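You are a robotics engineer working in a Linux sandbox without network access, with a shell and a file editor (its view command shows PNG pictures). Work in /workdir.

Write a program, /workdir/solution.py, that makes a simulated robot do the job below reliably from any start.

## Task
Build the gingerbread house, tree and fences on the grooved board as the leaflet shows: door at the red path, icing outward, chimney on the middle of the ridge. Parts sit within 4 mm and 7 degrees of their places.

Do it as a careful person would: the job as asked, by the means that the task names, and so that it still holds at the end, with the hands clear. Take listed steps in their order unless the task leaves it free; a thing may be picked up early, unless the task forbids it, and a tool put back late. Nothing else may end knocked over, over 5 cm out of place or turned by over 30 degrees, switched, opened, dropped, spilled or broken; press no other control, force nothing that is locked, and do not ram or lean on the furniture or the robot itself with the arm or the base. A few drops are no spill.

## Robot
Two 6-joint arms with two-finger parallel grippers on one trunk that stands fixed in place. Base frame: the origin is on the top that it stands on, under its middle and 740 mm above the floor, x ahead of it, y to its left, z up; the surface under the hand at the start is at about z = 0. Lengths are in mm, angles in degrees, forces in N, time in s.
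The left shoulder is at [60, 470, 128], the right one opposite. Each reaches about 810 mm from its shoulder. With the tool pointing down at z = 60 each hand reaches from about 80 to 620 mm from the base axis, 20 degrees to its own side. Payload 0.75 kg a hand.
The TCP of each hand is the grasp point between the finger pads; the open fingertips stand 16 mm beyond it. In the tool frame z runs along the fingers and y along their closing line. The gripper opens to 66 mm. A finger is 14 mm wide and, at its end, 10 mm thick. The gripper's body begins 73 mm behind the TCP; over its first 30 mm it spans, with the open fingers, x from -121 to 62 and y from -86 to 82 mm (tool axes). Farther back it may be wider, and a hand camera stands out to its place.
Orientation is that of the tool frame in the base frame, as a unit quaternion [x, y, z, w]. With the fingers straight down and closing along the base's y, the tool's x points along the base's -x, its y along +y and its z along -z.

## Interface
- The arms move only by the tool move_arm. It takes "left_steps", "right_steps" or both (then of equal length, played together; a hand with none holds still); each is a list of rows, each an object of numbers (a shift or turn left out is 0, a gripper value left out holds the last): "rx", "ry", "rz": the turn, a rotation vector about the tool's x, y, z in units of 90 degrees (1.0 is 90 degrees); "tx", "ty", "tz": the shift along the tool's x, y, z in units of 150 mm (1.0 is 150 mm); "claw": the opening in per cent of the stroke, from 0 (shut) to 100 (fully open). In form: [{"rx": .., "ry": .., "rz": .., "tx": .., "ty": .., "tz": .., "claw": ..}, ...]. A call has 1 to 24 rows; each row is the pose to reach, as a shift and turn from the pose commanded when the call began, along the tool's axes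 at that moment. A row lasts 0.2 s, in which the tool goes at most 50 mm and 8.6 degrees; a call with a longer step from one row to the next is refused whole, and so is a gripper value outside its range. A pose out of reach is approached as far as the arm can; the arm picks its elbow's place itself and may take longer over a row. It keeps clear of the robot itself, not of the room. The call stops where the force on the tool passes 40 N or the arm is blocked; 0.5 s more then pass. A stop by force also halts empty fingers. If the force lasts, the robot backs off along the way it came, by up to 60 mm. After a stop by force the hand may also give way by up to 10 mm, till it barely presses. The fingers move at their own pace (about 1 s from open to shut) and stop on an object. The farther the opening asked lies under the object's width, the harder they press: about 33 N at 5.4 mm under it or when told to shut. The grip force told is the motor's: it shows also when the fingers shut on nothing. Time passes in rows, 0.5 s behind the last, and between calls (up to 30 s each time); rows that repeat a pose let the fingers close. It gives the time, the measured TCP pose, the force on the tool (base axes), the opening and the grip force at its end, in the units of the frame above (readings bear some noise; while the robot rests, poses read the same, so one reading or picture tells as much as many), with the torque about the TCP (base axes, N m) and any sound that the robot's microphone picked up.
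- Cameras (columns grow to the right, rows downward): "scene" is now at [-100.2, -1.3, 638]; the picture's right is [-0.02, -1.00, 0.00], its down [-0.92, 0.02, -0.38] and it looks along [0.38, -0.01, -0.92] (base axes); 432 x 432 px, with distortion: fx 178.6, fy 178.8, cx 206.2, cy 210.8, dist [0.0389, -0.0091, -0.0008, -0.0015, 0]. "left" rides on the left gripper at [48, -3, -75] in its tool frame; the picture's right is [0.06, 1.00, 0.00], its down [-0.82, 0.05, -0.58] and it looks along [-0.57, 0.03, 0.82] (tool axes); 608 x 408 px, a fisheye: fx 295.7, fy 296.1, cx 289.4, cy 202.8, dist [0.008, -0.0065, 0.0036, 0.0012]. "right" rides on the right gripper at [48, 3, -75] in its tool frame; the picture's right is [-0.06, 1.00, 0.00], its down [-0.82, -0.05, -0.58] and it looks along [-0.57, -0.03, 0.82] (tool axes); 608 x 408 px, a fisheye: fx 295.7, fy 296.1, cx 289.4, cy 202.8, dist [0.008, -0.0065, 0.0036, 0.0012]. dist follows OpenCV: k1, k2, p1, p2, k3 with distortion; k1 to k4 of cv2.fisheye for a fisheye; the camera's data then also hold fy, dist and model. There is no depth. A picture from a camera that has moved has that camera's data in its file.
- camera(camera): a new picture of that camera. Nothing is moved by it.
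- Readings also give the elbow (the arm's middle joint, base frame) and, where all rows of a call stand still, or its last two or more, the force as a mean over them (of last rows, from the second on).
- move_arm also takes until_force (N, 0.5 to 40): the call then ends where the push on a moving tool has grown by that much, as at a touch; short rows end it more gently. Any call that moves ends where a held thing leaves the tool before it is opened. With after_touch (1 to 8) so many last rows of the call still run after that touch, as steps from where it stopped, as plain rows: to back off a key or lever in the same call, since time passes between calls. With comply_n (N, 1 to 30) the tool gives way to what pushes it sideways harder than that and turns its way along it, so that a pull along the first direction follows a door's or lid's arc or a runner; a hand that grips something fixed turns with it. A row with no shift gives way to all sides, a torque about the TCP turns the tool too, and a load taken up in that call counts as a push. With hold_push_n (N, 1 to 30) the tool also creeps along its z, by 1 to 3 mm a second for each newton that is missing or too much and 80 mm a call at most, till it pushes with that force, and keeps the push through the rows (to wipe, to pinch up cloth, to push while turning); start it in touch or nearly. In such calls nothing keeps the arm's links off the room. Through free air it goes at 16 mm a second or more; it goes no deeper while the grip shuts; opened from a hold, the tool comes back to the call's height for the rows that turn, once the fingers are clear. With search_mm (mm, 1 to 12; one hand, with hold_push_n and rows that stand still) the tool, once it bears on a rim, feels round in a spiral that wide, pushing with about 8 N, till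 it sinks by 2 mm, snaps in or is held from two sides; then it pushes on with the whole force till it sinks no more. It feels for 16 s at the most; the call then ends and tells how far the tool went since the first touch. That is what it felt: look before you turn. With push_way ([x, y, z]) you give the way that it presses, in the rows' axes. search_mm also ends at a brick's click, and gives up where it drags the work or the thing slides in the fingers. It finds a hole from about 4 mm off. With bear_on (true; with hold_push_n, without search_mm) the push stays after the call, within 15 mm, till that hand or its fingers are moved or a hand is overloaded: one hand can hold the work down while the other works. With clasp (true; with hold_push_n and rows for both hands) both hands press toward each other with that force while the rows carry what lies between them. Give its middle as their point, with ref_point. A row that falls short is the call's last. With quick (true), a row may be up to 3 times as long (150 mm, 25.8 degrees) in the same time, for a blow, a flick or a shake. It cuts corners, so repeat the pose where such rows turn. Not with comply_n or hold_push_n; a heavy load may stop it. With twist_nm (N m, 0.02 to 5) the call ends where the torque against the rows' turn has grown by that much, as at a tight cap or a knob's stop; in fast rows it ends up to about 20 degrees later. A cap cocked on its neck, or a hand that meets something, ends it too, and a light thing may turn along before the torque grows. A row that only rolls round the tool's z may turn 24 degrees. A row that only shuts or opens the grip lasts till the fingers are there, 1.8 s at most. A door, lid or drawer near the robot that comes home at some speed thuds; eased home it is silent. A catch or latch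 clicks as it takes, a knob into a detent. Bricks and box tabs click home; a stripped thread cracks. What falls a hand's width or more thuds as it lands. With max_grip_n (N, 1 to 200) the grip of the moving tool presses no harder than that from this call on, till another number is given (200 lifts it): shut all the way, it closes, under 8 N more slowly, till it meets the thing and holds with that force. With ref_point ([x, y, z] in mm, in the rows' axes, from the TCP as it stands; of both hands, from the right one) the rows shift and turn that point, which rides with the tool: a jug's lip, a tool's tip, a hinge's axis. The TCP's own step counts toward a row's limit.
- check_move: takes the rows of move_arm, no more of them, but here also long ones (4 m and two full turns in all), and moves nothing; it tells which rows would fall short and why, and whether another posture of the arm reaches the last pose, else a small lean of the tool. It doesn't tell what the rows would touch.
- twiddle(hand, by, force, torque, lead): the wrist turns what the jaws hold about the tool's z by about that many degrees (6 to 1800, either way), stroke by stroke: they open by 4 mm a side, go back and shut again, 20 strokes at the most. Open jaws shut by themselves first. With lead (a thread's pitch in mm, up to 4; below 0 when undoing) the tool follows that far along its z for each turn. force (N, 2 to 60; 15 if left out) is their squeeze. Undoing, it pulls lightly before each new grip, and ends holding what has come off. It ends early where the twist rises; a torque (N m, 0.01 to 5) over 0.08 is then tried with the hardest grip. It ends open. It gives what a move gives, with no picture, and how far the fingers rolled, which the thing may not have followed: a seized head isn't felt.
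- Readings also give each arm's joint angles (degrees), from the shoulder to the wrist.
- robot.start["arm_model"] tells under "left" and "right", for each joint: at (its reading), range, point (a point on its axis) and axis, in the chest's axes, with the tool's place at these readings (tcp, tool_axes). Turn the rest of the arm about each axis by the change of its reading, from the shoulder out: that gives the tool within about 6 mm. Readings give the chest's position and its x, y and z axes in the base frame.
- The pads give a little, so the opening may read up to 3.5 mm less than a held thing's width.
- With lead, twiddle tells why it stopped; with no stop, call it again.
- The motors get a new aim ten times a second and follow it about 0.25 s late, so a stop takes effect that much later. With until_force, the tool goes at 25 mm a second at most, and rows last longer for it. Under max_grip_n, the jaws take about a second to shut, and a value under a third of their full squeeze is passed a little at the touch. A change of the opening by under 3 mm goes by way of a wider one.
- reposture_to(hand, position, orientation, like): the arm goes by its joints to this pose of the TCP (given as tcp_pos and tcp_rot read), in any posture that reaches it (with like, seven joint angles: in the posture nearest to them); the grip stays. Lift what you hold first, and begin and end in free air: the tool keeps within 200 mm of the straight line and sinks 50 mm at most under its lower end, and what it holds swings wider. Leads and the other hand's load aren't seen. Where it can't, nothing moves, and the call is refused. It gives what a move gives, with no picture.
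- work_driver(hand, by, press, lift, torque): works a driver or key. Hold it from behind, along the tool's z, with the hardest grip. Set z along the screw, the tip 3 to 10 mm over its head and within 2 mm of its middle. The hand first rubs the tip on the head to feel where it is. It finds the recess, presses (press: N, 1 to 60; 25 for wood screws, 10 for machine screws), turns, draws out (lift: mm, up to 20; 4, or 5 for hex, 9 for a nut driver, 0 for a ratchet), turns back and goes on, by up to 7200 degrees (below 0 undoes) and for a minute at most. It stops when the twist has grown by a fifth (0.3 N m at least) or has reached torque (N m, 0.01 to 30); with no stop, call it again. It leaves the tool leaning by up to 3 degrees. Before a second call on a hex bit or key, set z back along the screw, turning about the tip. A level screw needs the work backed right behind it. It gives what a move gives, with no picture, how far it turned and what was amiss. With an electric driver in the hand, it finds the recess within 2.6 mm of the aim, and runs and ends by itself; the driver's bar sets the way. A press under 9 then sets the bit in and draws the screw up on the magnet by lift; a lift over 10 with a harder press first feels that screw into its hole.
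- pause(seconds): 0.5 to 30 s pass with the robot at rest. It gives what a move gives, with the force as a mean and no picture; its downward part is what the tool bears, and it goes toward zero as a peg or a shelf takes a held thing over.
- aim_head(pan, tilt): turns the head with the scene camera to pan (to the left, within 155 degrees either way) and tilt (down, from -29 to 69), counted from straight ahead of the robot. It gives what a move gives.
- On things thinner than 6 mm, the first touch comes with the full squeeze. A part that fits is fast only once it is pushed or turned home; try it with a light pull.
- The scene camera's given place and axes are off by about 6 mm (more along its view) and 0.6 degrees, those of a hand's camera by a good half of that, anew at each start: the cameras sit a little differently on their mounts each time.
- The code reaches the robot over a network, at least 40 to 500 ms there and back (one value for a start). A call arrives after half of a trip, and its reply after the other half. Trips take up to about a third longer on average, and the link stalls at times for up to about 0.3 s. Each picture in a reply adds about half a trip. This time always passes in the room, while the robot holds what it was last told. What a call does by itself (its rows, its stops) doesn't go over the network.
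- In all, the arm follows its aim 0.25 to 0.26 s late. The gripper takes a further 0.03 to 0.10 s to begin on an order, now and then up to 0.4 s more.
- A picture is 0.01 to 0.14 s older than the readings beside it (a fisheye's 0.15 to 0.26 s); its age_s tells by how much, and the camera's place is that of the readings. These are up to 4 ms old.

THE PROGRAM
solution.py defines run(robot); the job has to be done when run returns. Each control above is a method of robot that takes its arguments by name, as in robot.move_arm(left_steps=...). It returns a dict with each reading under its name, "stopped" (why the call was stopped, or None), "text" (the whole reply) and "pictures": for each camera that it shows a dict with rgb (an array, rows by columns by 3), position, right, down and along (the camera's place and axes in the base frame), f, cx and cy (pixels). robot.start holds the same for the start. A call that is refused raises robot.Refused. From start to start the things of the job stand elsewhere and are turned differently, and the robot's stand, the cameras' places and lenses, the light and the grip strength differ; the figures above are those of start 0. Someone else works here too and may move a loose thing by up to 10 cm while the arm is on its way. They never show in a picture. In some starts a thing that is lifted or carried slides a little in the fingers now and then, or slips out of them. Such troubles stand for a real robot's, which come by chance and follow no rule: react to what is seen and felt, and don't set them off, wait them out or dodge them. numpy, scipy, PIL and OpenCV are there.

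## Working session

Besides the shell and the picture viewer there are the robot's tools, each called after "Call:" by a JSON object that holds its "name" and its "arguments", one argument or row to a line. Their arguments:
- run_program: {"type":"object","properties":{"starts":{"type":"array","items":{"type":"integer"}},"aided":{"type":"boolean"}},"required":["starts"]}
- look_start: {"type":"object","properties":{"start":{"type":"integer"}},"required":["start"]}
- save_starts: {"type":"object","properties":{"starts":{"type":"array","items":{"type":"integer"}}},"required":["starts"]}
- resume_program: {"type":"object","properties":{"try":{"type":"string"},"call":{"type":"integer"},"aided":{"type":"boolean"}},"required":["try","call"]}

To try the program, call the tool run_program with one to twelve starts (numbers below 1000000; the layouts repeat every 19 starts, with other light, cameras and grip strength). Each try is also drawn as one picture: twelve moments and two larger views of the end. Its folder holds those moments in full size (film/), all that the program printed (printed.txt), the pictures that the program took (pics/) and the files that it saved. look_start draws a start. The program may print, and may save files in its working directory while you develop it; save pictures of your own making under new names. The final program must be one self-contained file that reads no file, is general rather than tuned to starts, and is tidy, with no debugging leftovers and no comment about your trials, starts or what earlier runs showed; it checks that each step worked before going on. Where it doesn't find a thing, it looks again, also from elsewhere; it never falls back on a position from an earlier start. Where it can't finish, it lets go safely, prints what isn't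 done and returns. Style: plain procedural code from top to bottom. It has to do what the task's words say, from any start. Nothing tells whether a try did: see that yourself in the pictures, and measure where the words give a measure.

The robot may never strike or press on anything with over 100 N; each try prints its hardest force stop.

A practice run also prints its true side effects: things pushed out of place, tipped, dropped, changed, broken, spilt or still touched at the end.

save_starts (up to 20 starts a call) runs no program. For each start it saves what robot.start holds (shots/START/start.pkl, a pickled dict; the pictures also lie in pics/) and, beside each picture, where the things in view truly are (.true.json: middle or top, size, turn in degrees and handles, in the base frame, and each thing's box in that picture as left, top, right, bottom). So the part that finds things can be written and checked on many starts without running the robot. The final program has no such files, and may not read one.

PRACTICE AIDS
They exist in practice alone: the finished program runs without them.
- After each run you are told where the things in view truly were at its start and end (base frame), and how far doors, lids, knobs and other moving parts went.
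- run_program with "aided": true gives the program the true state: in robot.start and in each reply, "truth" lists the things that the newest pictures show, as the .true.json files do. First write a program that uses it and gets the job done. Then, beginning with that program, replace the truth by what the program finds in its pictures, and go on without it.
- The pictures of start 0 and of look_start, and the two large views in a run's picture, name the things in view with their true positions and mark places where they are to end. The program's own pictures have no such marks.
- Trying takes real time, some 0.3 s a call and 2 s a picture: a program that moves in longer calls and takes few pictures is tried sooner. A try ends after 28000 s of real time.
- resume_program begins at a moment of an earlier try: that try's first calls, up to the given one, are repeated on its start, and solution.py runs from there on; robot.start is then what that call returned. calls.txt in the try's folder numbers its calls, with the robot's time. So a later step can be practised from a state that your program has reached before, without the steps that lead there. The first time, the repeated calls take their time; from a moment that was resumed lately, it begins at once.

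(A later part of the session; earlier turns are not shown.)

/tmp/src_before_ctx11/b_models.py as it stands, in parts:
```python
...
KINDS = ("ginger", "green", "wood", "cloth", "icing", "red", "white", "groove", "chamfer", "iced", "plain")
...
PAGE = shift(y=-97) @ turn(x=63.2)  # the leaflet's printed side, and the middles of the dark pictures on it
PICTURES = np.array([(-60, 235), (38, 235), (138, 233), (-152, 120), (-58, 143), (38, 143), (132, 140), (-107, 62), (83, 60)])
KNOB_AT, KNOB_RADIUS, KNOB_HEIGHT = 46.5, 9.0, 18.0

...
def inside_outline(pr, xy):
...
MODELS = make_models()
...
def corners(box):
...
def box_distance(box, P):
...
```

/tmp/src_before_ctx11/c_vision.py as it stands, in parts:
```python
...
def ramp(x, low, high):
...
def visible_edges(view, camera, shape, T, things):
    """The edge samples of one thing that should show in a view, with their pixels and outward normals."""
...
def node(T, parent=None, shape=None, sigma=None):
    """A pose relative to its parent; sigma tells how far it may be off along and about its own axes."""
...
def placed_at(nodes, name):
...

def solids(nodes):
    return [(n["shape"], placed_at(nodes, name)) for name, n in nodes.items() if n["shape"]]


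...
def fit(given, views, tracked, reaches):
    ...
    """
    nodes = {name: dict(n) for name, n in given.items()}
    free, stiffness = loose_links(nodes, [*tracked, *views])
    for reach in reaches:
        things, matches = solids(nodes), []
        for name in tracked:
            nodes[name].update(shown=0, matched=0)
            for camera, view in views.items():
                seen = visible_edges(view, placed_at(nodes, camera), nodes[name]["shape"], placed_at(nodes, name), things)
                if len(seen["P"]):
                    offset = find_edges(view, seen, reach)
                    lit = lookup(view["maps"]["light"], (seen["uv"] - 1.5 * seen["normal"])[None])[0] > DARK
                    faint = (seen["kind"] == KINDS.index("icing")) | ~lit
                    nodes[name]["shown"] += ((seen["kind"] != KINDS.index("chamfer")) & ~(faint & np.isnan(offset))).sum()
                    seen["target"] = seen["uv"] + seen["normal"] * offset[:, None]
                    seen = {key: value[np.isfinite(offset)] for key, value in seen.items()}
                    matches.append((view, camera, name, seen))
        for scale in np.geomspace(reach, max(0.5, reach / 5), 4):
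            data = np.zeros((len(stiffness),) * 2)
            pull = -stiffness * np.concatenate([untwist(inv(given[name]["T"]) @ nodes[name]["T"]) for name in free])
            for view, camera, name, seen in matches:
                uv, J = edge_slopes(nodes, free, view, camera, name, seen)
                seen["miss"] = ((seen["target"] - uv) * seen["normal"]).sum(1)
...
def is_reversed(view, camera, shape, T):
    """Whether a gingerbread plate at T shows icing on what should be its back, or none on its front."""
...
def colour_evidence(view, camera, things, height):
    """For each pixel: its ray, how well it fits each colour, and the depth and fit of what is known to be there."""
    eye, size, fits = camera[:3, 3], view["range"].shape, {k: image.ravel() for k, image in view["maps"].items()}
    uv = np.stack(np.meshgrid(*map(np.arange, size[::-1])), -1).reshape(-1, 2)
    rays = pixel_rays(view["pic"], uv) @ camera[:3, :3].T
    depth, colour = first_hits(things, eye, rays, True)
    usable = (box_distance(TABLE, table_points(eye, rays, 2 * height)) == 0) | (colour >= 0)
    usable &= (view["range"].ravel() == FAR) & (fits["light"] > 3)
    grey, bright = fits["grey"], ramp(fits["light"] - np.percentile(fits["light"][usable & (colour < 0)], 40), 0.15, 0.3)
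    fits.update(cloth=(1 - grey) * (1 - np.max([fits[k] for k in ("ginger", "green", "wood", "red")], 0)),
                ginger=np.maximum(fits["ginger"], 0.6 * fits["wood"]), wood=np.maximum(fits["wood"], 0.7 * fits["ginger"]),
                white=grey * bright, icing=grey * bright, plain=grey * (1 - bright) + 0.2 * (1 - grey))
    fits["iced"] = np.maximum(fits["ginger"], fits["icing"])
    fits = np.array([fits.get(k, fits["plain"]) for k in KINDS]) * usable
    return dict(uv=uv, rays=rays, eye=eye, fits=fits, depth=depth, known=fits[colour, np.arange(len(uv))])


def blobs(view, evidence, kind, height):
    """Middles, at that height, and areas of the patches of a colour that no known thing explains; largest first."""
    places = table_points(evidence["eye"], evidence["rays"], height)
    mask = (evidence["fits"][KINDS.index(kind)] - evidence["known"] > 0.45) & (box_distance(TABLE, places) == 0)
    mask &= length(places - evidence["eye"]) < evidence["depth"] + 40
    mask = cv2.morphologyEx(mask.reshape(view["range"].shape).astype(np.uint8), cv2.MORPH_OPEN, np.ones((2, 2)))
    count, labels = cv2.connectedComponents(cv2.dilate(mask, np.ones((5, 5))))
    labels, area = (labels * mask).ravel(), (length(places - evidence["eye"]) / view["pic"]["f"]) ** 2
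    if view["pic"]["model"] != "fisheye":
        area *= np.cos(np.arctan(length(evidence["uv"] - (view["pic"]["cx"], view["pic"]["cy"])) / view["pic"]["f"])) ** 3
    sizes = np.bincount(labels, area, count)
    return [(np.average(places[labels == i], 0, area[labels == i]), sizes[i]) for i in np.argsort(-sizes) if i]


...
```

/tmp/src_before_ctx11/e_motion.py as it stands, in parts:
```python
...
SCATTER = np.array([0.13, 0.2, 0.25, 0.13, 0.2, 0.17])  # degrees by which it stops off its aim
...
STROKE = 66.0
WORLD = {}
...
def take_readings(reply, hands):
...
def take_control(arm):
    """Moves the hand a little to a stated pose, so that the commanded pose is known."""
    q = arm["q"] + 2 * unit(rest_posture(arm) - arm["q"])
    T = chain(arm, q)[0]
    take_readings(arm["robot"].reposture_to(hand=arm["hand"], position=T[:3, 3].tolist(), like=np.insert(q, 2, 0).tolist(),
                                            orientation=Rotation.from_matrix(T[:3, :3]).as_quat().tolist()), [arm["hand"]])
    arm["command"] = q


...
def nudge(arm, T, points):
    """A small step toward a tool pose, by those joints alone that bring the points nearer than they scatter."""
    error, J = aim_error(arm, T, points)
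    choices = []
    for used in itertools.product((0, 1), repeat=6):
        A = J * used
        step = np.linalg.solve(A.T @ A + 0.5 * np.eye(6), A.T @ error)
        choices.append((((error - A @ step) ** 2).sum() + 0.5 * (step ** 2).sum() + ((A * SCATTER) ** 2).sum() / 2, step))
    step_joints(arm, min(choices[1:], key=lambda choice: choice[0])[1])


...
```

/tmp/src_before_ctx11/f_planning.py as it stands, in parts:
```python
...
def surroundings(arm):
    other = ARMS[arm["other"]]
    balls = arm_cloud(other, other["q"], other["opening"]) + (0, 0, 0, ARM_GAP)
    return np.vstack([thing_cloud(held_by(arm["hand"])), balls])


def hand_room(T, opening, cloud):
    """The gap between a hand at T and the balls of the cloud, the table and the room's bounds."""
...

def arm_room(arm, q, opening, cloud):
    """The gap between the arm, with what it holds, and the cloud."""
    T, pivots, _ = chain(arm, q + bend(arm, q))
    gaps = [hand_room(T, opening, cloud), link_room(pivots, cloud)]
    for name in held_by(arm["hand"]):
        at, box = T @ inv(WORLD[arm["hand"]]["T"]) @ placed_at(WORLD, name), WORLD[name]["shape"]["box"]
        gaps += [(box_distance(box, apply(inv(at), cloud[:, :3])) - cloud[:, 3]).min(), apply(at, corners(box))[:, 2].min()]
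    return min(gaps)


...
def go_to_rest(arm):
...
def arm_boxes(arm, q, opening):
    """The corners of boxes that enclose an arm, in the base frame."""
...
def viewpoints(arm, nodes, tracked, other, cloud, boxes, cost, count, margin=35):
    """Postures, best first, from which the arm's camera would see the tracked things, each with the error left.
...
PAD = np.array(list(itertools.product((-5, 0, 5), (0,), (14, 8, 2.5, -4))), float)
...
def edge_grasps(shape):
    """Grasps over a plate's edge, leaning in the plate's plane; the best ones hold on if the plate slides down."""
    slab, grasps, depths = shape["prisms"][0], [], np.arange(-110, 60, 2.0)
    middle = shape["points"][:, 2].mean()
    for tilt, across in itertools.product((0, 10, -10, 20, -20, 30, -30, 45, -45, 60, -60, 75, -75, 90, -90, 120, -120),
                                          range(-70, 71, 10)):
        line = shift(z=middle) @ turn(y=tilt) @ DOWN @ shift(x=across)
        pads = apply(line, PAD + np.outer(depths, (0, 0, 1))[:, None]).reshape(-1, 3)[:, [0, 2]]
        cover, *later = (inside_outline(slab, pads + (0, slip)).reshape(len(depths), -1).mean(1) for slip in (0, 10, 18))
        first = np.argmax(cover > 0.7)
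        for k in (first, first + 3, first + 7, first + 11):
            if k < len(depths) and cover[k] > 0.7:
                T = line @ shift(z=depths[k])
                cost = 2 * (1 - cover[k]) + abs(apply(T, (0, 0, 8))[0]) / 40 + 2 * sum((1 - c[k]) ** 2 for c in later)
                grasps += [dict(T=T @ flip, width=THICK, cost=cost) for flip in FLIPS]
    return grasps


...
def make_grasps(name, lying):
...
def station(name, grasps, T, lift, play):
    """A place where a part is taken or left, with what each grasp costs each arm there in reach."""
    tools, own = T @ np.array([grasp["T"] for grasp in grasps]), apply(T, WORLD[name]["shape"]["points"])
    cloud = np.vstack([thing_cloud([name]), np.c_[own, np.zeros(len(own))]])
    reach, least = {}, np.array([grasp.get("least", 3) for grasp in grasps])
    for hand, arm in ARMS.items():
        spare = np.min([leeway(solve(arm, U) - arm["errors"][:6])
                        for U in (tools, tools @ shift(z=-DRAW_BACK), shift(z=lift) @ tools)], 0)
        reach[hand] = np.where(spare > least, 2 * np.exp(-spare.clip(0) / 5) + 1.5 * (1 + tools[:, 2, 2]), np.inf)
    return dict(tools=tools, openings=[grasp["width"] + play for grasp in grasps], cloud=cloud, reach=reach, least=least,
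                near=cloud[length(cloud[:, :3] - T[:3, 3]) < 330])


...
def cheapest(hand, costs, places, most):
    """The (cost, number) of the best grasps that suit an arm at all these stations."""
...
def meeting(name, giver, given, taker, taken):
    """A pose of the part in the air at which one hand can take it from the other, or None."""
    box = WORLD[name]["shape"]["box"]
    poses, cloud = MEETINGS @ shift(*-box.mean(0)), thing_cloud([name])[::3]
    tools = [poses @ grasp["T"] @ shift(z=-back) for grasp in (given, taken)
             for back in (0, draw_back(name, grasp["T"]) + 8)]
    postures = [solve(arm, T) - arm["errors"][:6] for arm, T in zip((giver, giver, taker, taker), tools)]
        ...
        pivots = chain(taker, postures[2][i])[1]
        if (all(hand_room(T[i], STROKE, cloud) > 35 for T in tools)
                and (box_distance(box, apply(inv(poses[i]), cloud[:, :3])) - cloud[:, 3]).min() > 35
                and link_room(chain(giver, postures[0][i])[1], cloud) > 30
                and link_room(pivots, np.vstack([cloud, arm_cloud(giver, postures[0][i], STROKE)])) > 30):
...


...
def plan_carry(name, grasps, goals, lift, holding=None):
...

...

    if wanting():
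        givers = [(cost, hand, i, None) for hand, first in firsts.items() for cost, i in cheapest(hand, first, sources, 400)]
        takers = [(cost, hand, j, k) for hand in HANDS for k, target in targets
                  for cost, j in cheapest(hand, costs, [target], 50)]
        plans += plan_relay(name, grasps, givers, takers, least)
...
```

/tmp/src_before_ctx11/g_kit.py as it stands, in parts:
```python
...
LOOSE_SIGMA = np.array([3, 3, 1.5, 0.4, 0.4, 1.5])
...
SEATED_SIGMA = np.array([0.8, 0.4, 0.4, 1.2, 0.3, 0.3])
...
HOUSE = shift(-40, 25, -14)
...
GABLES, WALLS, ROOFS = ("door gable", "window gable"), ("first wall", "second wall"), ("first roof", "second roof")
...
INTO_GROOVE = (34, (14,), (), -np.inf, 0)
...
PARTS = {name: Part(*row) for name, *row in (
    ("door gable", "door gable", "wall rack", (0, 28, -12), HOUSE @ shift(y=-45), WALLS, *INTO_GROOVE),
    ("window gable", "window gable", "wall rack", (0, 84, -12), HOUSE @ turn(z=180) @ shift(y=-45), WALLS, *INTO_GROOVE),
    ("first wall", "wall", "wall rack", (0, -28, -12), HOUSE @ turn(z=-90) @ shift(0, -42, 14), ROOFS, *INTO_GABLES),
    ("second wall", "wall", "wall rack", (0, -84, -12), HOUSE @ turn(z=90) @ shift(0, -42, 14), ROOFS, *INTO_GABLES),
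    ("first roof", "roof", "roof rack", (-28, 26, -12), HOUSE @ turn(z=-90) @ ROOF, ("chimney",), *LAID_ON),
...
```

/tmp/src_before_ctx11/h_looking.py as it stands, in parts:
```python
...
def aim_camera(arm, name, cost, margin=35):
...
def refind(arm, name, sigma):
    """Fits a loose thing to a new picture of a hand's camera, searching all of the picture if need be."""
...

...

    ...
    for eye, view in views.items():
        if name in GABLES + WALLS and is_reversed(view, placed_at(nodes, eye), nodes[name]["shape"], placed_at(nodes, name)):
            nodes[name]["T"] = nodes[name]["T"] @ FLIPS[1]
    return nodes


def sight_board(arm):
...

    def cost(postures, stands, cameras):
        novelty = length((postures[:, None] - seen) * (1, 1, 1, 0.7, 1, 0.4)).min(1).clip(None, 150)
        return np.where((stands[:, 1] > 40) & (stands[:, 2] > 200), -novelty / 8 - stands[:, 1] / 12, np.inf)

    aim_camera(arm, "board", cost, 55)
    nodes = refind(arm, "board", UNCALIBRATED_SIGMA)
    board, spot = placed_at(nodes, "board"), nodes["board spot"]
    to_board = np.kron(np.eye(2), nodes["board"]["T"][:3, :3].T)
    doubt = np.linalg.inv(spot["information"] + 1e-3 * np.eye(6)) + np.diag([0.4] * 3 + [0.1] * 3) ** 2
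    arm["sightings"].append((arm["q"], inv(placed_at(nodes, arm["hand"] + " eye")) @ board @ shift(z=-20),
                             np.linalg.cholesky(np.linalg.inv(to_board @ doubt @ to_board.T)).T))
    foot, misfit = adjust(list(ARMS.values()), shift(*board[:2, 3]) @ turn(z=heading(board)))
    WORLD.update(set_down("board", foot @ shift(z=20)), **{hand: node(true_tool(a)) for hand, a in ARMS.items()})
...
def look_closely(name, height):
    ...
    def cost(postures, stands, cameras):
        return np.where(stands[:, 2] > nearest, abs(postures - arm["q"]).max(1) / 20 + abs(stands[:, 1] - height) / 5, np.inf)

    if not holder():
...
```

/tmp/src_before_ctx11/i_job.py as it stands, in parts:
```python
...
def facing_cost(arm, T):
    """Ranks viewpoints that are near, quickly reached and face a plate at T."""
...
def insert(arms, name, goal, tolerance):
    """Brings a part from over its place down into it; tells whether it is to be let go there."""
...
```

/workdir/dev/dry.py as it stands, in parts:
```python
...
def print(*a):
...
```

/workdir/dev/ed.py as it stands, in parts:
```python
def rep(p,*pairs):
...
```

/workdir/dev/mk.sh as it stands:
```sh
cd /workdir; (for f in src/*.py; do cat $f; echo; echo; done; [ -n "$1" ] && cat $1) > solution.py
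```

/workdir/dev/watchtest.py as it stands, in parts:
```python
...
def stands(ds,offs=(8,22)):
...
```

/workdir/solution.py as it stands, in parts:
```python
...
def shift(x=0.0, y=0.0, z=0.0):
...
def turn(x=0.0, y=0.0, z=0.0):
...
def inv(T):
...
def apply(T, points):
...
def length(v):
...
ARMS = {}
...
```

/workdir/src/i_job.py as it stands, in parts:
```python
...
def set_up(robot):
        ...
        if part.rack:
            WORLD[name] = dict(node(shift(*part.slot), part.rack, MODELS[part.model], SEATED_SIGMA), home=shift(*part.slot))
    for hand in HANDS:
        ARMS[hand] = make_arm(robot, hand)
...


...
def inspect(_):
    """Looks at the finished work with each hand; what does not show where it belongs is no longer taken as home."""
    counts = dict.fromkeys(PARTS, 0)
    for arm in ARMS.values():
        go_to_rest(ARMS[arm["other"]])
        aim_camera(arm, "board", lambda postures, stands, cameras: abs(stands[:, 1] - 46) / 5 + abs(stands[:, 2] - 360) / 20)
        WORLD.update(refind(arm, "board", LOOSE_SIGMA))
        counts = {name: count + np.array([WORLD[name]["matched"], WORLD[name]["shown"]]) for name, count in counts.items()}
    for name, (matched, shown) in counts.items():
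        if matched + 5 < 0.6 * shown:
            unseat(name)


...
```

```bash
cd /workdir; cat > /tmp/e1.py <<'EOF'
exec(open('dev/ed.py').read())
rep('src/b_models.py',
"PICTURES = np.array([(-60, 235), (38, 235), (138, 233), (-152, 120), (-58, 143), (38, 143), (132, 140), (-107, 62), (83, 60)])",
"PICTURES = np.array([(-60, 235), (38, 235), (138, 233), (-152, 120), (-58, 143), (38, 143), (132, 140), (-107, 62),\n                     (83, 60)])")
rep('src/c_vision.py',
"""                seen = visible_edges(view, placed_at(nodes, camera), nodes[name]["shape"], placed_at(nodes, name), things)
                if len(seen["P"]):""",
"""                seen = visible_edges(view, placed_at(nodes, camera), *solid(nodes, name), things)
                if len(seen["P"]):""",
"""        seen = visible_edges(view, placed_at(nodes, camera), nodes[name]["shape"], placed_at(nodes, name), things)
        J =""",
"""        seen = visible_edges(view, placed_at(nodes, camera), *solid(nodes, name), things)
        J =""",
"""def solids(nodes):
    return [(n["shape"], placed_at(nodes, name)) for name, n in nodes.items() if n["shape"]]
""",
"""def solid(nodes, name):
    return nodes[name]["shape"], placed_at(nodes, name)


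def solids(nodes):
    return [solid(nodes, name) for name, n in nodes.items() if n["shape"]]
""",
"""                    faint = (seen["kind"] == KINDS.index("icing")) | ~lit
                    nodes[name]["shown"] += ((seen["kind"] != KINDS.index("chamfer")) & ~(faint & np.isnan(offset))).sum()
""",
"""                    too_faint = ((seen["kind"] == KINDS.index("icing")) | ~lit) & np.isnan(offset)
                    nodes[name]["shown"] += ((seen["kind"] != KINDS.index("chamfer")) & ~too_faint).sum()
""",
"""    grey, bright = fits["grey"], ramp(fits["light"] - np.percentile(fits["light"][usable & (colour < 0)], 40), 0.15, 0.3)
""",
"""    table_light = np.percentile(fits["light"][usable & (colour < 0)], 40)
    grey, bright = fits["grey"], ramp(fits["light"] - table_light, 0.15, 0.3)
""",
"""                ginger=np.maximum(fits["ginger"], 0.6 * fits["wood"]), wood=np.maximum(fits["wood"], 0.7 * fits["ginger"]),
""",
"""                ginger=np.maximum(fits["ginger"], 0.6 * fits["wood"]),
                wood=np.maximum(fits["wood"], 0.7 * fits["ginger"]),
""",
"""    labels, area = (labels * mask).ravel(), (length(places - evidence["eye"]) / view["pic"]["f"]) ** 2
    if view["pic"]["model"] != "fisheye":
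        area *= np.cos(np.arctan(length(evidence["uv"] - (view["pic"]["cx"], view["pic"]["cy"])) / view["pic"]["f"])) ** 3
""",
"""    pic, labels = view["pic"], (labels * mask).ravel()
    area = (length(places - evidence["eye"]) / pic["f"]) ** 2
    if pic["model"] != "fisheye":
        area *= np.cos(np.arctan(length(evidence["uv"] - (pic["cx"], pic["cy"])) / pic["f"])) ** 3
""")
rep('src/e_motion.py',
"""    take_readings(arm["robot"].reposture_to(hand=arm["hand"], position=T[:3, 3].tolist(), like=np.insert(q, 2, 0).tolist(),
                                            orientation=Rotation.from_matrix(T[:3, :3]).as_quat().tolist()), [arm["hand"]])
""",
"""    reply = arm["robot"].reposture_to(hand=arm["hand"], position=T[:3, 3].tolist(), like=np.insert(q, 2, 0).tolist(),
                                      orientation=Rotation.from_matrix(T[:3, :3]).as_quat().tolist())
    take_readings(reply, [arm["hand"]])
""",
"""        choices.append((((error - A @ step) ** 2).sum() + 0.5 * (step ** 2).sum() + ((A * SCATTER) ** 2).sum() / 2, step))
""",
"""        cost = ((error - A @ step) ** 2).sum() + 0.5 * (step ** 2).sum() + ((A * SCATTER) ** 2).sum() / 2
        choices.append((cost, step))
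""")
rep('src/f_planning.py',
"""        gaps += [(box_distance(box, apply(inv(at), cloud[:, :3])) - cloud[:, 3]).min(), apply(at, corners(box))[:, 2].min()]
""",
"""        gaps += [box_room(box, at, cloud), apply(at, corners(box))[:, 2].min()]
""",
"""def arm_room(arm, q, opening, cloud):""",
'''def box_room(box, T, cloud):
    return (box_distance(box, apply(inv(T), cloud[:, :3])) - cloud[:, 3]).min()


def arm_room(arm, q, opening, cloud):''',
"""        if (all(hand_room(T[i], STROKE, cloud) > 35 for T in tools)
                and (box_distance(box, apply(inv(poses[i]), cloud[:, :3])) - cloud[:, 3]).min() > 35
""",
"""        if (all(hand_room(T[i], STROKE, cloud) > 35 for T in tools) and box_room(box, poses[i], cloud) > 35
""",
"""        cover, *later = (inside_outline(slab, pads + (0, slip)).reshape(len(depths), -1).mean(1) for slip in (0, 10, 18))
""",
"""        cover, *later = (inside_outline(slab, pads + (0, slip)).reshape(-1, len(PAD)).mean(1) for slip in (0, 10, 18))
""",
"""    return dict(tools=tools, openings=[grasp["width"] + play for grasp in grasps], cloud=cloud, reach=reach, least=least,
                near=cloud[length(cloud[:, :3] - T[:3, 3]) < 330])""",
"""    return dict(tools=tools, openings=[grasp["width"] + play for grasp in grasps], reach=reach, least=least,
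                cloud=cloud, near=cloud[length(cloud[:, :3] - T[:3, 3]) < 330])""",
"""        givers = [(cost, hand, i, None) for hand, first in firsts.items() for cost, i in cheapest(hand, first, sources, 400)]
""",
"""        givers = [(cost, hand, i, None) for hand, first in firsts.items()
                  for cost, i in cheapest(hand, first, sources, 400)]
""")
rep('src/g_kit.py',
"""    ("window gable", "window gable", "wall rack", (0, 84, -12), HOUSE @ turn(z=180) @ shift(y=-45), WALLS, *INTO_GROOVE),
""",
"""    ("window gable", "window gable", "wall rack", (0, 84, -12), HOUSE @ shift(y=45) @ turn(z=180), WALLS, *INTO_GROOVE),
""")
rep('src/h_looking.py',
"""        if name in GABLES + WALLS and is_reversed(view, placed_at(nodes, eye), nodes[name]["shape"], placed_at(nodes, name)):
""",
"""        if name in GABLES + WALLS and is_reversed(view, placed_at(nodes, eye), *solid(nodes, name)):
""",
"""        return np.where(stands[:, 2] > nearest, abs(postures - arm["q"]).max(1) / 20 + abs(stands[:, 1] - height) / 5, np.inf)
""",
"""        effort = abs(postures - arm["q"]).max(1) / 20 + abs(stands[:, 1] - height) / 5
        return np.where(stands[:, 2] > nearest, effort, np.inf)
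""")
rep('src/i_job.py',
"""    other = ARMS[arm["other"]]
    choices = viewpoints(other, WORLD, [name], arm["hand"], surroundings(other), arm_boxes(arm, arm["q"], arm["opening"]),
                         facing_cost(other, placed_at(WORLD, name)), 8)
""",
"""    other, boxes = ARMS[arm["other"]], arm_boxes(arm, arm["q"], arm["opening"])
    choices = viewpoints(other, WORLD, [name], arm["hand"], surroundings(other), boxes,
                         facing_cost(other, placed_at(WORLD, name)), 8)
""",
"""            WORLD[name] = dict(node(shift(*part.slot), part.rack, MODELS[part.model], SEATED_SIGMA), home=shift(*part.slot))
""",
"""            slot = shift(*part.slot)
            WORLD[name] = dict(node(slot, part.rack, MODELS[part.model], SEATED_SIGMA), home=slot)
""",
"""    counts = dict.fromkeys(PARTS, 0)
    for arm in ARMS.values():
        go_to_rest(ARMS[arm["other"]])
        aim_camera(arm, "board", lambda postures, stands, cameras: abs(stands[:, 1] - 46) / 5 + abs(stands[:, 2] - 360) / 20)
        WORLD.update(refind(arm, "board", LOOSE_SIGMA))
        counts = {name: count + np.array([WORLD[name]["matched"], WORLD[name]["shown"]]) for name, count in counts.items()}
    for name, (matched, shown) in counts.items():
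        if matched + 5 < 0.6 * shown:
""",
"""    def cost(postures, stands, cameras):
        return abs(stands[:, 1] - 46) / 5 + abs(stands[:, 2] - 360) / 20

    counts = np.zeros((len(PARTS), 2))
    for arm in ARMS.values():
        go_to_rest(ARMS[arm["other"]])
        aim_camera(arm, "board", cost)
        WORLD.update(refind(arm, "board", LOOSE_SIGMA))
        counts += [(WORLD[name]["matched"], WORLD[name]["shown"]) for name in PARTS]
    for name, (matched, shown) in zip(PARTS, counts):
        if matched + 5 < 0.6 * shown:
""")
EOF
python3 /tmp/e1.py; awk 'length>120 {print FILENAME":"FNR": "length}' src/*.py; sh dev/mk.sh dev/hooks.py; python3 -c "
import solution as s, numpy as np
print(s.PARTS['window gable'].goal.round(1)); print(len(s.make_grasps('wall',False)))
"; rm -f log.txt; cat dev/dry.py | head -70
```

```text
[[ -1.  -0.   0. -40.]
 [  0.  -1.   0.  70.]
 [  0.   0.   1. -14.]
 [  0.   0.   0.   1.]]
1192
# dry.py first last: dry runs (ideal arms, ideal sight) on random layouts like the practice ones
exec(open('/workdir/dev/lib.py').read())
import traceback
class R: Refused=type('Refused',(Exception,),{})
LOG=[]; W={}
def sync(arm): WORLD[arm['hand']]=node(true_tool(arm)); arm['command']=arm['q']
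def follow(arm,path): arm['q']=np.array(path[-1]); sync(arm)
def step_joints(arm,step):
    if leeway(arm['q']+step)<-1: raise Trouble('step out of reach')
    arm['q']=arm['q']+step; sync(arm)
def send(arm,commands,opening=None):
    if opening is not None: arm['shut']=opening==0; arm['opening']=min(opening,66) if opening else W['w']
def take_control(arm): pass
def survey(names): pass
def observe(arms,tracked,rivals=()):
    for n in tracked: WORLD[n].update(matched=100,shown=100)
def refind(arm,name,sigma):
    WORLD[name+' spot']['doubt']=0; observe([],family(name)); return WORLD
def settle(arm,T,points,tol,most=9): arm['q']=reach_for(arm,T); sync(arm); return 0
_grip=grip
def grip(arm,name,grasp,play=PLAY): W['w']=grasp['width']; return _grip(arm,name,grasp,play)
_ho=hand_over
def hand_over(g,name,*a): LOG.append('H'); return _ho(g,name,*a)
_sa=set_aside
def set_aside(a,n,T): LOG.append('aside %s %.0f'%(T[:3,3].round(),heading(T))); return _sa(a,n,T)
_wp=watch_place
def watch_place(arm,name,goal):
    r=_wp(arm,name,goal)
    if len(r)<2: LOG.append('nowatch '+name)
    return r
_print=print
def print(*a):
    e=a[0]; LOG.append(str(e)+('<'+'<'.join(f.name for f in traceback.extract_tb(e.__traceback__)[::-1][:4]) if isinstance(e,Exception) else ''))
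def layout(seed):
    g=np.random.default_rng(seed); U=g.uniform; RELEASES.clear(); DICE['source']=np.random.default_rng(0)
    load_state(sorted(glob.glob('/workdir/runs/028_start152/state0*.pkl'))[0]); SCENE['robot']=R
    S=np.array([g.choice([457,507,507,557,557,607]),g.choice([93,143])])
    while True:
        L={'board':(U(-306,-232),U(-172,-105),20,U(-180,180)),'wall rack':(U(-255,-240),U(103,166),18,U(-100,-70)),'roof rack':(U(-238,-226),U(-453,-403),18,U(-96,-83)),
           'leaflet':(U(14,48),U(-456,-367),0,U(-95,-83)),'heap':(0,0,0,0)}
        for n,(x,y,z,a) in L.items(): WORLD.update(set_down(n,shift(S[0]+x,S[1]+y,z)@turn(z=a)))
        WORLD.update(set_down('chimney',shift(S[0]+U(-220,-70),S[1]+U(-615,-440))@turn(z=U(0,360))@LOOSE['chimney'][0][g.choice([0,0,0,1,2])]))
        def apart(a,b): return box_distance(WORLD[a]['shape']['box'],apply(inv(placed_at(WORLD,a))@placed_at(WORLD,b),WORLD[b]['shape']['points'])).min()
        far=max(min(length(apply(placed_at(WORLD,'board')@p.goal,(0,0,30))[:2]-a['shoulder'][:2]) for a in ARMS.values()) for p in PARTS.values())
        if far<565 and min(apart('board',r) for r in RACKS)>12 and apart('roof rack','chimney')>20 and apart('leaflet','chimney')>14 and placed_at(WORLD,'chimney')[1,3]>-500 and placed_at(WORLD,'board')[0,3]>200: break
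    ROOM[1,0]=max(600,placed_at(WORLD,'leaflet')[0,3]+100)
    for arm in ARMS.values():
        arm['errors']=arm['errors'].copy(); arm['errors'][:6]=g.normal(0,1.5,6); arm.update(q=rest_posture(arm),opening=66,shut=False); sync(arm)
    return 'S%s '%S+' '.join('%s%s%.0f'%(n[:2],placed_at(WORLD,n)[:3,3].round().astype(int),heading(placed_at(WORLD,n))) for n in ('board','chimney'))
def dry(seed):
    LOG.clear(); t=time.time(); s=layout(seed)
    try:
        for name in PARTS: persist(build_in,name)
        persist(inspect,'board'); persist(lambda _:[go_to_rest(a) for a in ARMS.values()],'board'); res='ok'
    except Exception as e: res='FAIL %s %r'%(name,e)
    _print(seed,s,res,'H%d'%LOG.count('H'),'%.0fs'%(time.time()-t),[(k,v) for k,v in collections.Counter(LOG).items() if k!='H'],flush=True)
if __name__=='__main__':
    for seed in (range(int(sys.argv[1]),int(sys.argv[2])) if len(sys.argv)==3 and sys.argv[2]!='-' else [int(a) for a in sys.argv[1:] if a!='-']): dry(seed)
```

```bash
cd /workdir; sh dev/mk.sh dev/hooks.py; grep -c "_DROP" solution.py
```

```text
0
```

Call:
{"name": "run_program", "arguments": {
  "starts": [193,196,198,199,201,202,203,204],
  "aided": true
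}}

```text
start 193: the program ran to its end; ended at 1277 s after 575 calls; force stops 0; side effects: none; picture: runs/030_start193/film.png
truly, at the start (base frame, mm): grooved white board middle [295.0, -67.0, 10.0], turned -96.0 degrees; gingerbread gable with the door middle [343.0, 262.0, 76.0], turned -78.0 degrees; gingerbread gable with the window middle [398.0, 274.0, 76.0], turned -78.0 degrees; gingerbread side wall middle [233.0, 238.0, 34.0], turned -78.0 degrees; gingerbread roof panel middle [337.0, -312.0, 53.0], turned -90.0 degrees; gingerbread fence middle [236.0, -290.0, 31.0], turned -90.0 degrees; gingerbread side wall middle [288.0, 250.0, 34.0], turned -78.0 degrees; gingerbread roof panel middle [399.0, -312.0, 53.0], turned -90.0 degrees; gingerbread fence middle [236.0, -390.0, 31.0], turned -90.0 degrees; lower half of the tree middle [286.0, -290.0, 41.0], turned -90.0 degrees; upper half of the tree middle [286.0, -390.0, 53.0], turned -90.0 degrees; gingerbread chimney middle [366.0, -477.0, 27.0], turned -90.0 degrees; wall rack middle [315.0, 256.0, 9.0], turned -78.0 degrees; roof rack middle [320.0, -340.0, 9.0], turned -90.0 degrees; green staff t-shirt middle [557.0, 93.0, 44.0]; gingerbread house leaflet middle [582.0, -337.0, 133.0], turned -92.0 degrees
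truly, at the end (base frame, mm): grooved white board middle [295.0, -67.0, 10.0], turned -97.0 degrees; gingerbread gable with the door middle [280.0, -24.0, 76.0], turned -96.0 degrees; gingerbread gable with the window middle [370.0, -34.0, 76.0], turned 84.0 degrees; gingerbread side wall middle [320.0, -71.0, 48.0], turned -6.0 degrees; gingerbread roof panel middle [329.0, 11.0, 114.0], turned 174.0 degrees; gingerbread fence middle [231.0, 42.0, 31.0], turned -97.0 degrees; gingerbread side wall middle [330.0, 12.0, 48.0], turned 174.0 degrees; gingerbread roof panel middle [318.0, -70.0, 114.0], turned -6.0 degrees; gingerbread fence middle [218.0, -78.0, 31.0], turned -97.0 degrees; lower half of the tree middle [320.0, -163.0, 41.0], turned -96.0 degrees; upper half of the tree middle [320.0, -163.0, 63.0], turned 174.0 degrees; gingerbread chimney middle [325.0, -29.0, 162.0], turned -96.0 degrees; roof rack middle [320.0, -340.0, 9.0], turned -90.0 degrees; wall rack middle [315.0, 256.0, 9.0], turned -78.0 degrees; gingerbread house leaflet middle [582.0, -337.0, 133.0], turned -92.0 degrees
All parts are in their places.

start 196: the program ran to its end; ended at 1933 s after 707 calls; force stops 0; side effects: none; picture: runs/030_start196/film.png
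truly, at the start (base frame, mm): grooved white board middle [302.0, -41.0, 10.0], turned -173.0 degrees; gingerbread gable with the door middle [343.0, 217.0, 76.0], turned -78.0 degrees; gingerbread gable with the window middle [397.0, 228.0, 76.0], turned -78.0 degrees; gingerbread side wall middle [233.0, 193.0, 34.0], turned -78.0 degrees; gingerbread roof panel middle [345.0, -285.0, 53.0], turned -91.0 degrees; gingerbread fence middle [244.0, -261.0, 31.0], turned -91.0 degrees; gingerbread side wall middle [288.0, 205.0, 34.0], turned -78.0 degrees; gingerbread roof panel middle [407.0, -286.0, 53.0], turned -91.0 degrees; gingerbread fence middle [242.0, -361.0, 31.0], turned -91.0 degrees; lower half of the tree middle [294.0, -262.0, 41.0], turned -91.0 degrees; upper half of the tree middle [292.0, -362.0, 53.0], turned -91.0 degrees; gingerbread chimney middle [405.0, -462.0, 27.0], turned -158.0 degrees; wall rack middle [315.0, 211.0, 9.0], turned -78.0 degrees; roof rack middle [327.0, -312.0, 9.0], turned -91.0 degrees; gingerbread house leaflet middle [583.0, -274.0, 133.0], turned -90.0 degrees; green staff t-shirt middle [557.0, 92.0, 44.0]
truly, at the end (base frame, mm): grooved white board middle [302.0, -41.0, 10.0], turned -173.0 degrees; gingerbread gable with the door middle [340.0, -16.0, 76.0], turned -173.0 degrees; gingerbread gable with the window middle [351.0, -106.0, 76.0], turned 7.0 degrees; gingerbread side wall middle [303.0, -67.0, 48.0], turned -83.0 degrees; gingerbread roof panel middle [386.0, -54.0, 114.0], turned 97.0 degrees; gingerbread fence middle [392.0, 47.0, 31.0], turned -173.0 degrees; gingerbread side wall middle [387.0, -56.0, 48.0], turned 97.0 degrees; gingerbread roof panel middle [304.0, -64.0, 114.0],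 turned -83.0 degrees; gingerbread fence middle [273.0, 32.0, 31.0], turned -173.0 degrees; lower half of the tree middle [214.0, -87.0, 41.0], turned -173.0 degrees; upper half of the tree middle [215.0, -86.0, 63.0], turned -83.0 degrees; gingerbread chimney middle [345.0, -59.0, 162.0], turned 7.0 degrees; roof rack middle [327.0, -312.0, 9.0], turned -91.0 degrees; wall rack middle [315.0, 211.0, 9.0], turned -78.0 degrees; gingerbread house leaflet middle [583.0, -274.0, 133.0], turned -90.0 degrees
All parts are in their places.

start 198: the program ran to its end; ended at 1190 s after 545 calls; force stops 0; side effects: none; picture: runs/030_start198/film.png
truly, at the start (base frame, mm): grooved white board middle [224.0, 16.0, 10.0], turned -14.0 degrees; gingerbread gable with the door middle [294.0, 256.0, 76.0], turned -86.0 degrees; gingerbread gable with the window middle [350.0, 260.0, 76.0], turned -86.0 degrees; gingerbread side wall middle [182.0, 249.0, 34.0], turned -86.0 degrees; gingerbread roof panel middle [288.0, -247.0, 53.0], turned -88.0 degrees; gingerbread fence middle [186.0, -228.0, 31.0], turned -88.0 degrees; gingerbread side wall middle [238.0, 253.0, 34.0], turned -86.0 degrees; gingerbread roof panel middle [350.0, -246.0, 53.0], turned -88.0 degrees; gingerbread fence middle [189.0, -328.0, 31.0], turned -88.0 degrees; lower half of the tree middle [236.0, -227.0, 41.0], turned -88.0 degrees; upper half of the tree middle [239.0, -327.0, 53.0], turned -88.0 degrees; gingerbread chimney middle [315.0, -425.0, 12.0], turned 25.0 degrees; wall rack middle [266.0, 254.0, 9.0], turned -86.0 degrees; gingerbread house leaflet middle [522.0, -272.0, 133.0], turned -83.0 degrees; roof rack middle [271.0, -276.0, 9.0], turned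 -88.0 degrees; green staff t-shirt middle [507.0, 143.0, 44.0]
truly, at the end (base frame, mm): grooved white board middle [224.0, 16.0, 10.0], turned -14.0 degrees; gingerbread gable with the door middle [181.0, 6.0, 76.0], turned -14.0 degrees; gingerbread gable with the window middle [203.0, 93.0, 76.0], turned 166.0 degrees; gingerbread side wall middle [232.0, 39.0, 48.0], turned 76.0 degrees; gingerbread roof panel middle [152.0, 59.0, 114.0], turned -104.0 degrees; gingerbread fence middle [108.0, -33.0, 31.0], turned -14.0 degrees; gingerbread side wall middle [151.0, 60.0, 48.0], turned -104.0 degrees; gingerbread roof panel middle [231.0, 40.0, 114.0], turned 76.0 degrees; gingerbread fence middle [224.0, -62.0, 31.0], turned -14.0 degrees; lower half of the tree middle [323.0, 28.0, 41.0], turned -14.0 degrees; upper half of the tree middle [323.0, 28.0, 63.0], turned 76.0 degrees; gingerbread chimney middle [191.0, 49.0, 162.0], turned -14.0 degrees; roof rack middle [269.0, -276.0, 9.0], turned -88.0 degrees; wall rack middle [266.0, 255.0, 9.0], turned -86.0 degrees; gingerbread house leaflet middle [522.0, -272.0, 133.0], turned -83.0 degrees; green staff t-shirt middle [507.0, 143.0, 44.0]
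All parts are in their places.

start 199: the program ran to its end; ended at 1143 s after 480 calls; force stops 0; side effects: none; picture: runs/030_start199/film.png
truly, at the start (base frame, mm): grooved white board middle [232.0, -8.0, 10.0], turned -71.0 degrees; gingerbread gable with the door middle [295.0, 291.0, 76.0], turned -86.0 degrees; gingerbread gable with the window middle [351.0, 294.0, 76.0], turned -86.0 degrees; gingerbread side wall middle [184.0, 283.0, 34.0], turned -86.0 degrees; gingerbread roof panel middle [287.0, -262.0, 53.0], turned -90.0 degrees; gingerbread fence middle [186.0, -240.0, 31.0], turned -90.0 degrees; gingerbread side wall middle [239.0, 287.0, 34.0], turned -86.0 degrees; gingerbread roof panel middle [349.0, -262.0, 53.0], turned -90.0 degrees; gingerbread fence middle [186.0, -340.0, 31.0], turned -90.0 degrees; lower half of the tree middle [236.0, -240.0, 41.0], turned -90.0 degrees; upper half of the tree middle [236.0, -340.0, 53.0], turned -90.0 degrees; gingerbread chimney middle [393.0, -426.0, 27.0], turned 76.0 degrees; wall rack middle [267.0, 289.0, 9.0], turned -86.0 degrees; roof rack middle [270.0, -290.0, 9.0], turned -90.0 degrees; green staff t-shirt middle [507.0, 143.0, 44.0]; gingerbread house leaflet middle [549.0, -302.0, 133.0], turned -92.0 degrees
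truly, at the end (base frame, mm): grooved white board middle [232.0, -8.0, 10.0], turned -71.0 degrees; gingerbread gable with the door middle [200.0, 23.0, 76.0], turned -71.0 degrees; gingerbread gable with the window middle [286.0, 52.0, 76.0], turned 109.0 degrees; gingerbread side wall middle [257.0, -2.0, 48.0], turned 19.0 degrees; gingerbread roof panel middle [230.0, 76.0, 114.0], turned -161.0 degrees; gingerbread fence middle [128.0, 63.0, 31.0], turned -71.0 degrees; gingerbread side wall middle [229.0, 77.0, 48.0], turned -161.0 degrees; gingerbread roof panel middle [256.0, -1.0, 114.0], turned 19.0 degrees; gingerbread fence middle [166.0, -51.0, 31.0], turned -71.0 degrees; lower half of the tree middle [296.0, -84.0, 41.0], turned -71.0 degrees; upper half of the tree middle [296.0, -84.0, 63.0], turned 19.0 degrees; gingerbread chimney middle [242.0, 37.0, 162.0], turned 109.0 degrees; wall rack middle [265.0, 289.0, 9.0], turned -86.0 degrees; roof rack middle [269.0, -291.0, 9.0], turned -90.0 degrees; gingerbread house leaflet middle [549.0, -302.0, 133.0], turned -92.0 degrees; green staff t-shirt middle [507.0, 143.0, 44.0]
All parts are in their places.

start 201: the program ran to its end; ended at 1240 s after 569 calls; force stops 0; side effects: none; picture: runs/030_start201/film.png
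truly, at the start (base frame, mm): grooved white board middle [207.0, 8.0, 10.0], turned 84.0 degrees; gingerbread gable with the door middle [294.0, 263.0, 76.0], turned -90.0 degrees; gingerbread gable with the window middle [350.0, 262.0, 76.0], turned -90.0 degrees; gingerbread side wall middle [182.0, 263.0, 34.0], turned -90.0 degrees; gingerbread roof panel middle [287.0, -262.0, 53.0], turned -90.0 degrees; gingerbread fence middle [186.0, -240.0, 31.0], turned -90.0 degrees; gingerbread side wall middle [238.0, 263.0, 34.0], turned -90.0 degrees; gingerbread roof panel middle [349.0, -262.0, 53.0], turned -90.0 degrees; gingerbread fence middle [186.0, -340.0, 31.0], turned -90.0 degrees; lower half of the tree middle [236.0, -240.0, 41.0], turned -90.0 degrees; upper half of the tree middle [236.0, -340.0, 53.0], turned -90.0 degrees; gingerbread chimney middle [406.0, -375.0, 27.0], turned 25.0 degrees; wall rack middle [266.0, 263.0, 9.0], turned -90.0 degrees; green staff t-shirt middle [507.0, 143.0, 44.0]; roof rack middle [270.0, -290.0, 9.0], turned -90.0 degrees; gingerbread house leaflet middle [544.0, -262.0, 133.0], turned -89.0 degrees
truly, at the end (base frame, mm): grooved white board middle [207.0, 8.0, 10.0], turned 84.0 degrees; gingerbread gable with the door middle [223.0, -35.0, 76.0], turned 84.0 degrees; gingerbread gable with the window middle [133.0, -25.0, 76.0], turned -96.0 degrees; gingerbread side wall middle [183.0, 12.0, 48.0], turned 174.0 degrees; gingerbread roof panel middle [172.0, -70.0, 114.0], turned -6.0 degrees; gingerbread fence middle [271.0, -100.0, 31.0], turned 84.0 degrees; gingerbread side wall middle [173.0, -71.0, 48.0], turned -6.0 degrees; gingerbread roof panel middle [182.0, 11.0, 114.0], turned 174.0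 degrees; gingerbread fence middle [284.0, 20.0, 31.0], turned 84.0 degrees; lower half of the tree middle [182.0, 104.0, 41.0], turned 84.0 degrees; upper half of the tree middle [182.0, 104.0, 63.0], turned 174.0 degrees; gingerbread chimney middle [177.0, -30.0, 162.0], turned 84.0 degrees; roof rack middle [270.0, -290.0, 9.0], turned -90.0 degrees; wall rack middle [266.0, 263.0, 9.0], turned -90.0 degrees; gingerbread house leaflet middle [544.0, -262.0, 133.0], turned -89.0 degrees; green staff t-shirt middle [507.0, 143.0, 44.0]
All parts are in their places.

start 202: the program ran to its end; ended at 1164 s after 512 calls; force stops 0; side effects: none; picture: runs/030_start202/film.png
truly, at the start (base frame, mm): grooved white board middle [253.0, -63.0, 10.0], turned -71.0 degrees; gingerbread gable with the door middle [337.0, 230.0, 76.0], turned -96.0 degrees; gingerbread gable with the window middle [392.0, 224.0, 76.0], turned -96.0 degrees; gingerbread side wall middle [225.0, 241.0, 34.0], turned -96.0 degrees; gingerbread roof panel middle [348.0, -319.0, 53.0], turned -93.0 degrees; gingerbread fence middle [249.0, -292.0, 31.0], turned -93.0 degrees; gingerbread side wall middle [281.0, 235.0, 34.0], turned -96.0 degrees; gingerbread roof panel middle [410.0, -322.0, 53.0], turned -93.0 degrees; gingerbread fence middle [244.0, -392.0, 31.0], turned -93.0 degrees; lower half of the tree middle [298.0, -295.0, 41.0], turned -93.0 degrees; upper half of the tree middle [294.0, -395.0, 53.0], turned -93.0 degrees; gingerbread chimney middle [339.0, -497.0, 27.0], turned -97.0 degrees; wall rack middle [309.0, 233.0, 9.0], turned -96.0 degrees; roof rack middle [330.0, -346.0, 9.0], turned -93.0 degrees; green staff t-shirt middle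 [557.0, 93.0, 44.0]; gingerbread house leaflet middle [568.0, -363.0, 133.0], turned -90.0 degrees
truly, at the end (base frame, mm): grooved white board middle [253.0, -63.0, 10.0], turned -71.0 degrees; gingerbread gable with the door middle [221.0, -32.0, 76.0], turned -71.0 degrees; gingerbread gable with the window middle [307.0, -3.0, 76.0], turned 109.0 degrees; gingerbread side wall middle [277.0, -57.0, 48.0], turned 19.0 degrees; gingerbread roof panel middle [250.0, 21.0, 114.0], turned -161.0 degrees; gingerbread fence middle [149.0, 8.0, 31.0], turned -71.0 degrees; gingerbread side wall middle [251.0, 22.0, 48.0], turned -161.0 degrees; gingerbread roof panel middle [276.0, -56.0, 114.0], turned 19.0 degrees; gingerbread fence middle [187.0, -106.0, 31.0], turned -71.0 degrees; lower half of the tree middle [316.0, -140.0, 41.0], turned -71.0 degrees; upper half of the tree middle [316.0, -140.0, 63.0], turned -161.0 degrees; gingerbread chimney middle [264.0, -17.0, 162.0], turned 109.0 degrees; roof rack middle [327.0, -346.0, 9.0], turned -93.0 degrees; wall rack middle [307.0, 233.0, 9.0], turned -95.0 degrees; gingerbread house leaflet middle [568.0, -363.0, 133.0], turned -90.0 degrees
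All parts are in their places.

start 203: the program ran to its end; ended at 1138 s after 529 calls; force stops 0; side effects: none; picture: runs/030_start203/film.png
truly, at the start (base frame, mm): grooved white board middle [253.0, -26.0, 10.0], turned -18.0 degrees; gingerbread gable with the door middle [344.0, 251.0, 76.0], turned -80.0 degrees; gingerbread gable with the window middle [400.0, 261.0, 76.0], turned -80.0 degrees; gingerbread side wall middle [234.0, 231.0, 34.0], turned -80.0 degrees; gingerbread roof panel middle [344.0, -278.0, 53.0], turned -93.0 degrees; gingerbread fence middle [244.0, -251.0, 31.0], turned -93.0 degrees; gingerbread side wall middle [289.0, 241.0, 34.0], turned -80.0 degrees; gingerbread roof panel middle [405.0, -282.0, 53.0], turned -93.0 degrees; gingerbread fence middle [238.0, -350.0, 31.0], turned -93.0 degrees; lower half of the tree middle [294.0, -253.0, 41.0], turned -93.0 degrees; upper half of the tree middle [288.0, -353.0, 53.0], turned -93.0 degrees; gingerbread chimney middle [458.0, -438.0, 19.0], turned 138.0 degrees; wall rack middle [317.0, 246.0, 9.0], turned -80.0 degrees; green staff t-shirt middle [557.0, 143.0, 44.0]; roof rack middle [325.0, -305.0, 9.0], turned -93.0 degrees; gingerbread house leaflet middle [585.0, -275.0, 133.0], turned -87.0 degrees
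truly, at the end (base frame, mm): grooved white board middle [253.0, -26.0, 10.0], turned -18.0 degrees; gingerbread gable with the door middle [209.0, -33.0, 76.0], turned -18.0 degrees; gingerbread gable with the window middle [237.0, 53.0, 76.0], turned 162.0 degrees; gingerbread side wall middle [263.0, -3.0, 48.0], turned 72.0 degrees; gingerbread roof panel middle [185.0, 24.0, 114.0], turned -108.0 degrees; gingerbread fence middle [135.0, -67.0, 31.0], turned -18.0 degrees; gingerbread side wall middle [183.0, 23.0, 48.0], turned -108.0 degrees; gingerbread roof panel middle [262.0, -3.0, 114.0], turned 72.0 degrees; gingerbread fence middle [249.0, -104.0, 31.0], turned -18.0 degrees; lower half of the tree middle [353.0, -21.0, 41.0], turned -18.0 degrees; upper half of the tree middle [353.0, -21.0, 63.0], turned 72.0 degrees; gingerbread chimney middle [223.0, 10.0, 162.0], turned 162.0 degrees; roof rack middle [322.0, -305.0, 9.0], turned -94.0 degrees; wall rack middle [317.0, 246.0, 9.0], turned -79.0 degrees; gingerbread house leaflet middle [585.0, -275.0, 133.0], turned -87.0 degrees
All parts are in their places.

start 204: the program ran to its end; ended at 1038 s after 504 calls; force stops 0; side effects: none; picture: runs/030_start204/film.png
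truly, at the start (base frame, mm): grooved white board middle [334.0, -37.0, 10.0], turned 7.0 degrees; gingerbread gable with the door middle [388.0, 268.0, 76.0], turned -72.0 degrees; gingerbread gable with the window middle [441.0, 285.0, 76.0], turned -72.0 degrees; gingerbread side wall middle [281.0, 232.0, 34.0], turned -72.0 degrees; gingerbread roof panel middle [387.0, -262.0, 53.0], turned -90.0 degrees; gingerbread fence middle [286.0, -240.0, 31.0], turned -90.0 degrees; gingerbread side wall middle [335.0, 250.0, 34.0], turned -72.0 degrees; gingerbread roof panel middle [449.0, -262.0, 53.0], turned -90.0 degrees; gingerbread fence middle [286.0, -340.0, 31.0], turned -90.0 degrees; lower half of the tree middle [336.0, -240.0, 41.0], turned -90.0 degrees; upper half of the tree middle [336.0, -340.0, 53.0], turned -90.0 degrees; gingerbread chimney middle [457.0, -444.0, 27.0], turned -44.0 degrees; roof rack middle [370.0, -290.0, 9.0], turned -90.0 degrees; wall rack middle [361.0, 259.0, 9.0], turned -72.0 degrees; gingerbread house leaflet middle [638.0, -247.0, 133.0], turned -88.0 degrees; green staff t-shirt middle [607.0, 143.0, 44.0]
truly, at the end (base frame, mm): grooved white board middle [334.0, -37.0, 10.0], turned 7.0 degrees; gingerbread gable with the door middle [298.0, -62.0, 76.0], turned 7.0 degrees; gingerbread gable with the window middle [286.0, 27.0, 76.0], turned -173.0 degrees; gingerbread side wall middle [334.0, -12.0, 48.0], turned 97.0 degrees; gingerbread roof panel middle [252.0, -23.0, 114.0], turned -83.0 degrees; gingerbread fence middle [245.0, -125.0, 31.0], turned 7.0 degrees; gingerbread side wall middle [250.0, -23.0, 48.0], turned -83.0 degrees; gingerbread roof panel middle [333.0, -13.0, 114.0], turned 97.0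 degrees; gingerbread fence middle [365.0, -109.0, 31.0], turned 8.0 degrees; lower half of the tree middle [423.0, 10.0, 41.0], turned 7.0 degrees; upper half of the tree middle [423.0, 10.0, 63.0], turned 97.0 degrees; gingerbread chimney middle [292.0, -19.0, 162.0], turned -173.0 degrees; roof rack middle [370.0, -290.0, 9.0], turned -90.0 degrees; wall rack middle [361.0, 259.0, 9.0], turned -72.0 degrees
All parts are in their places.
```

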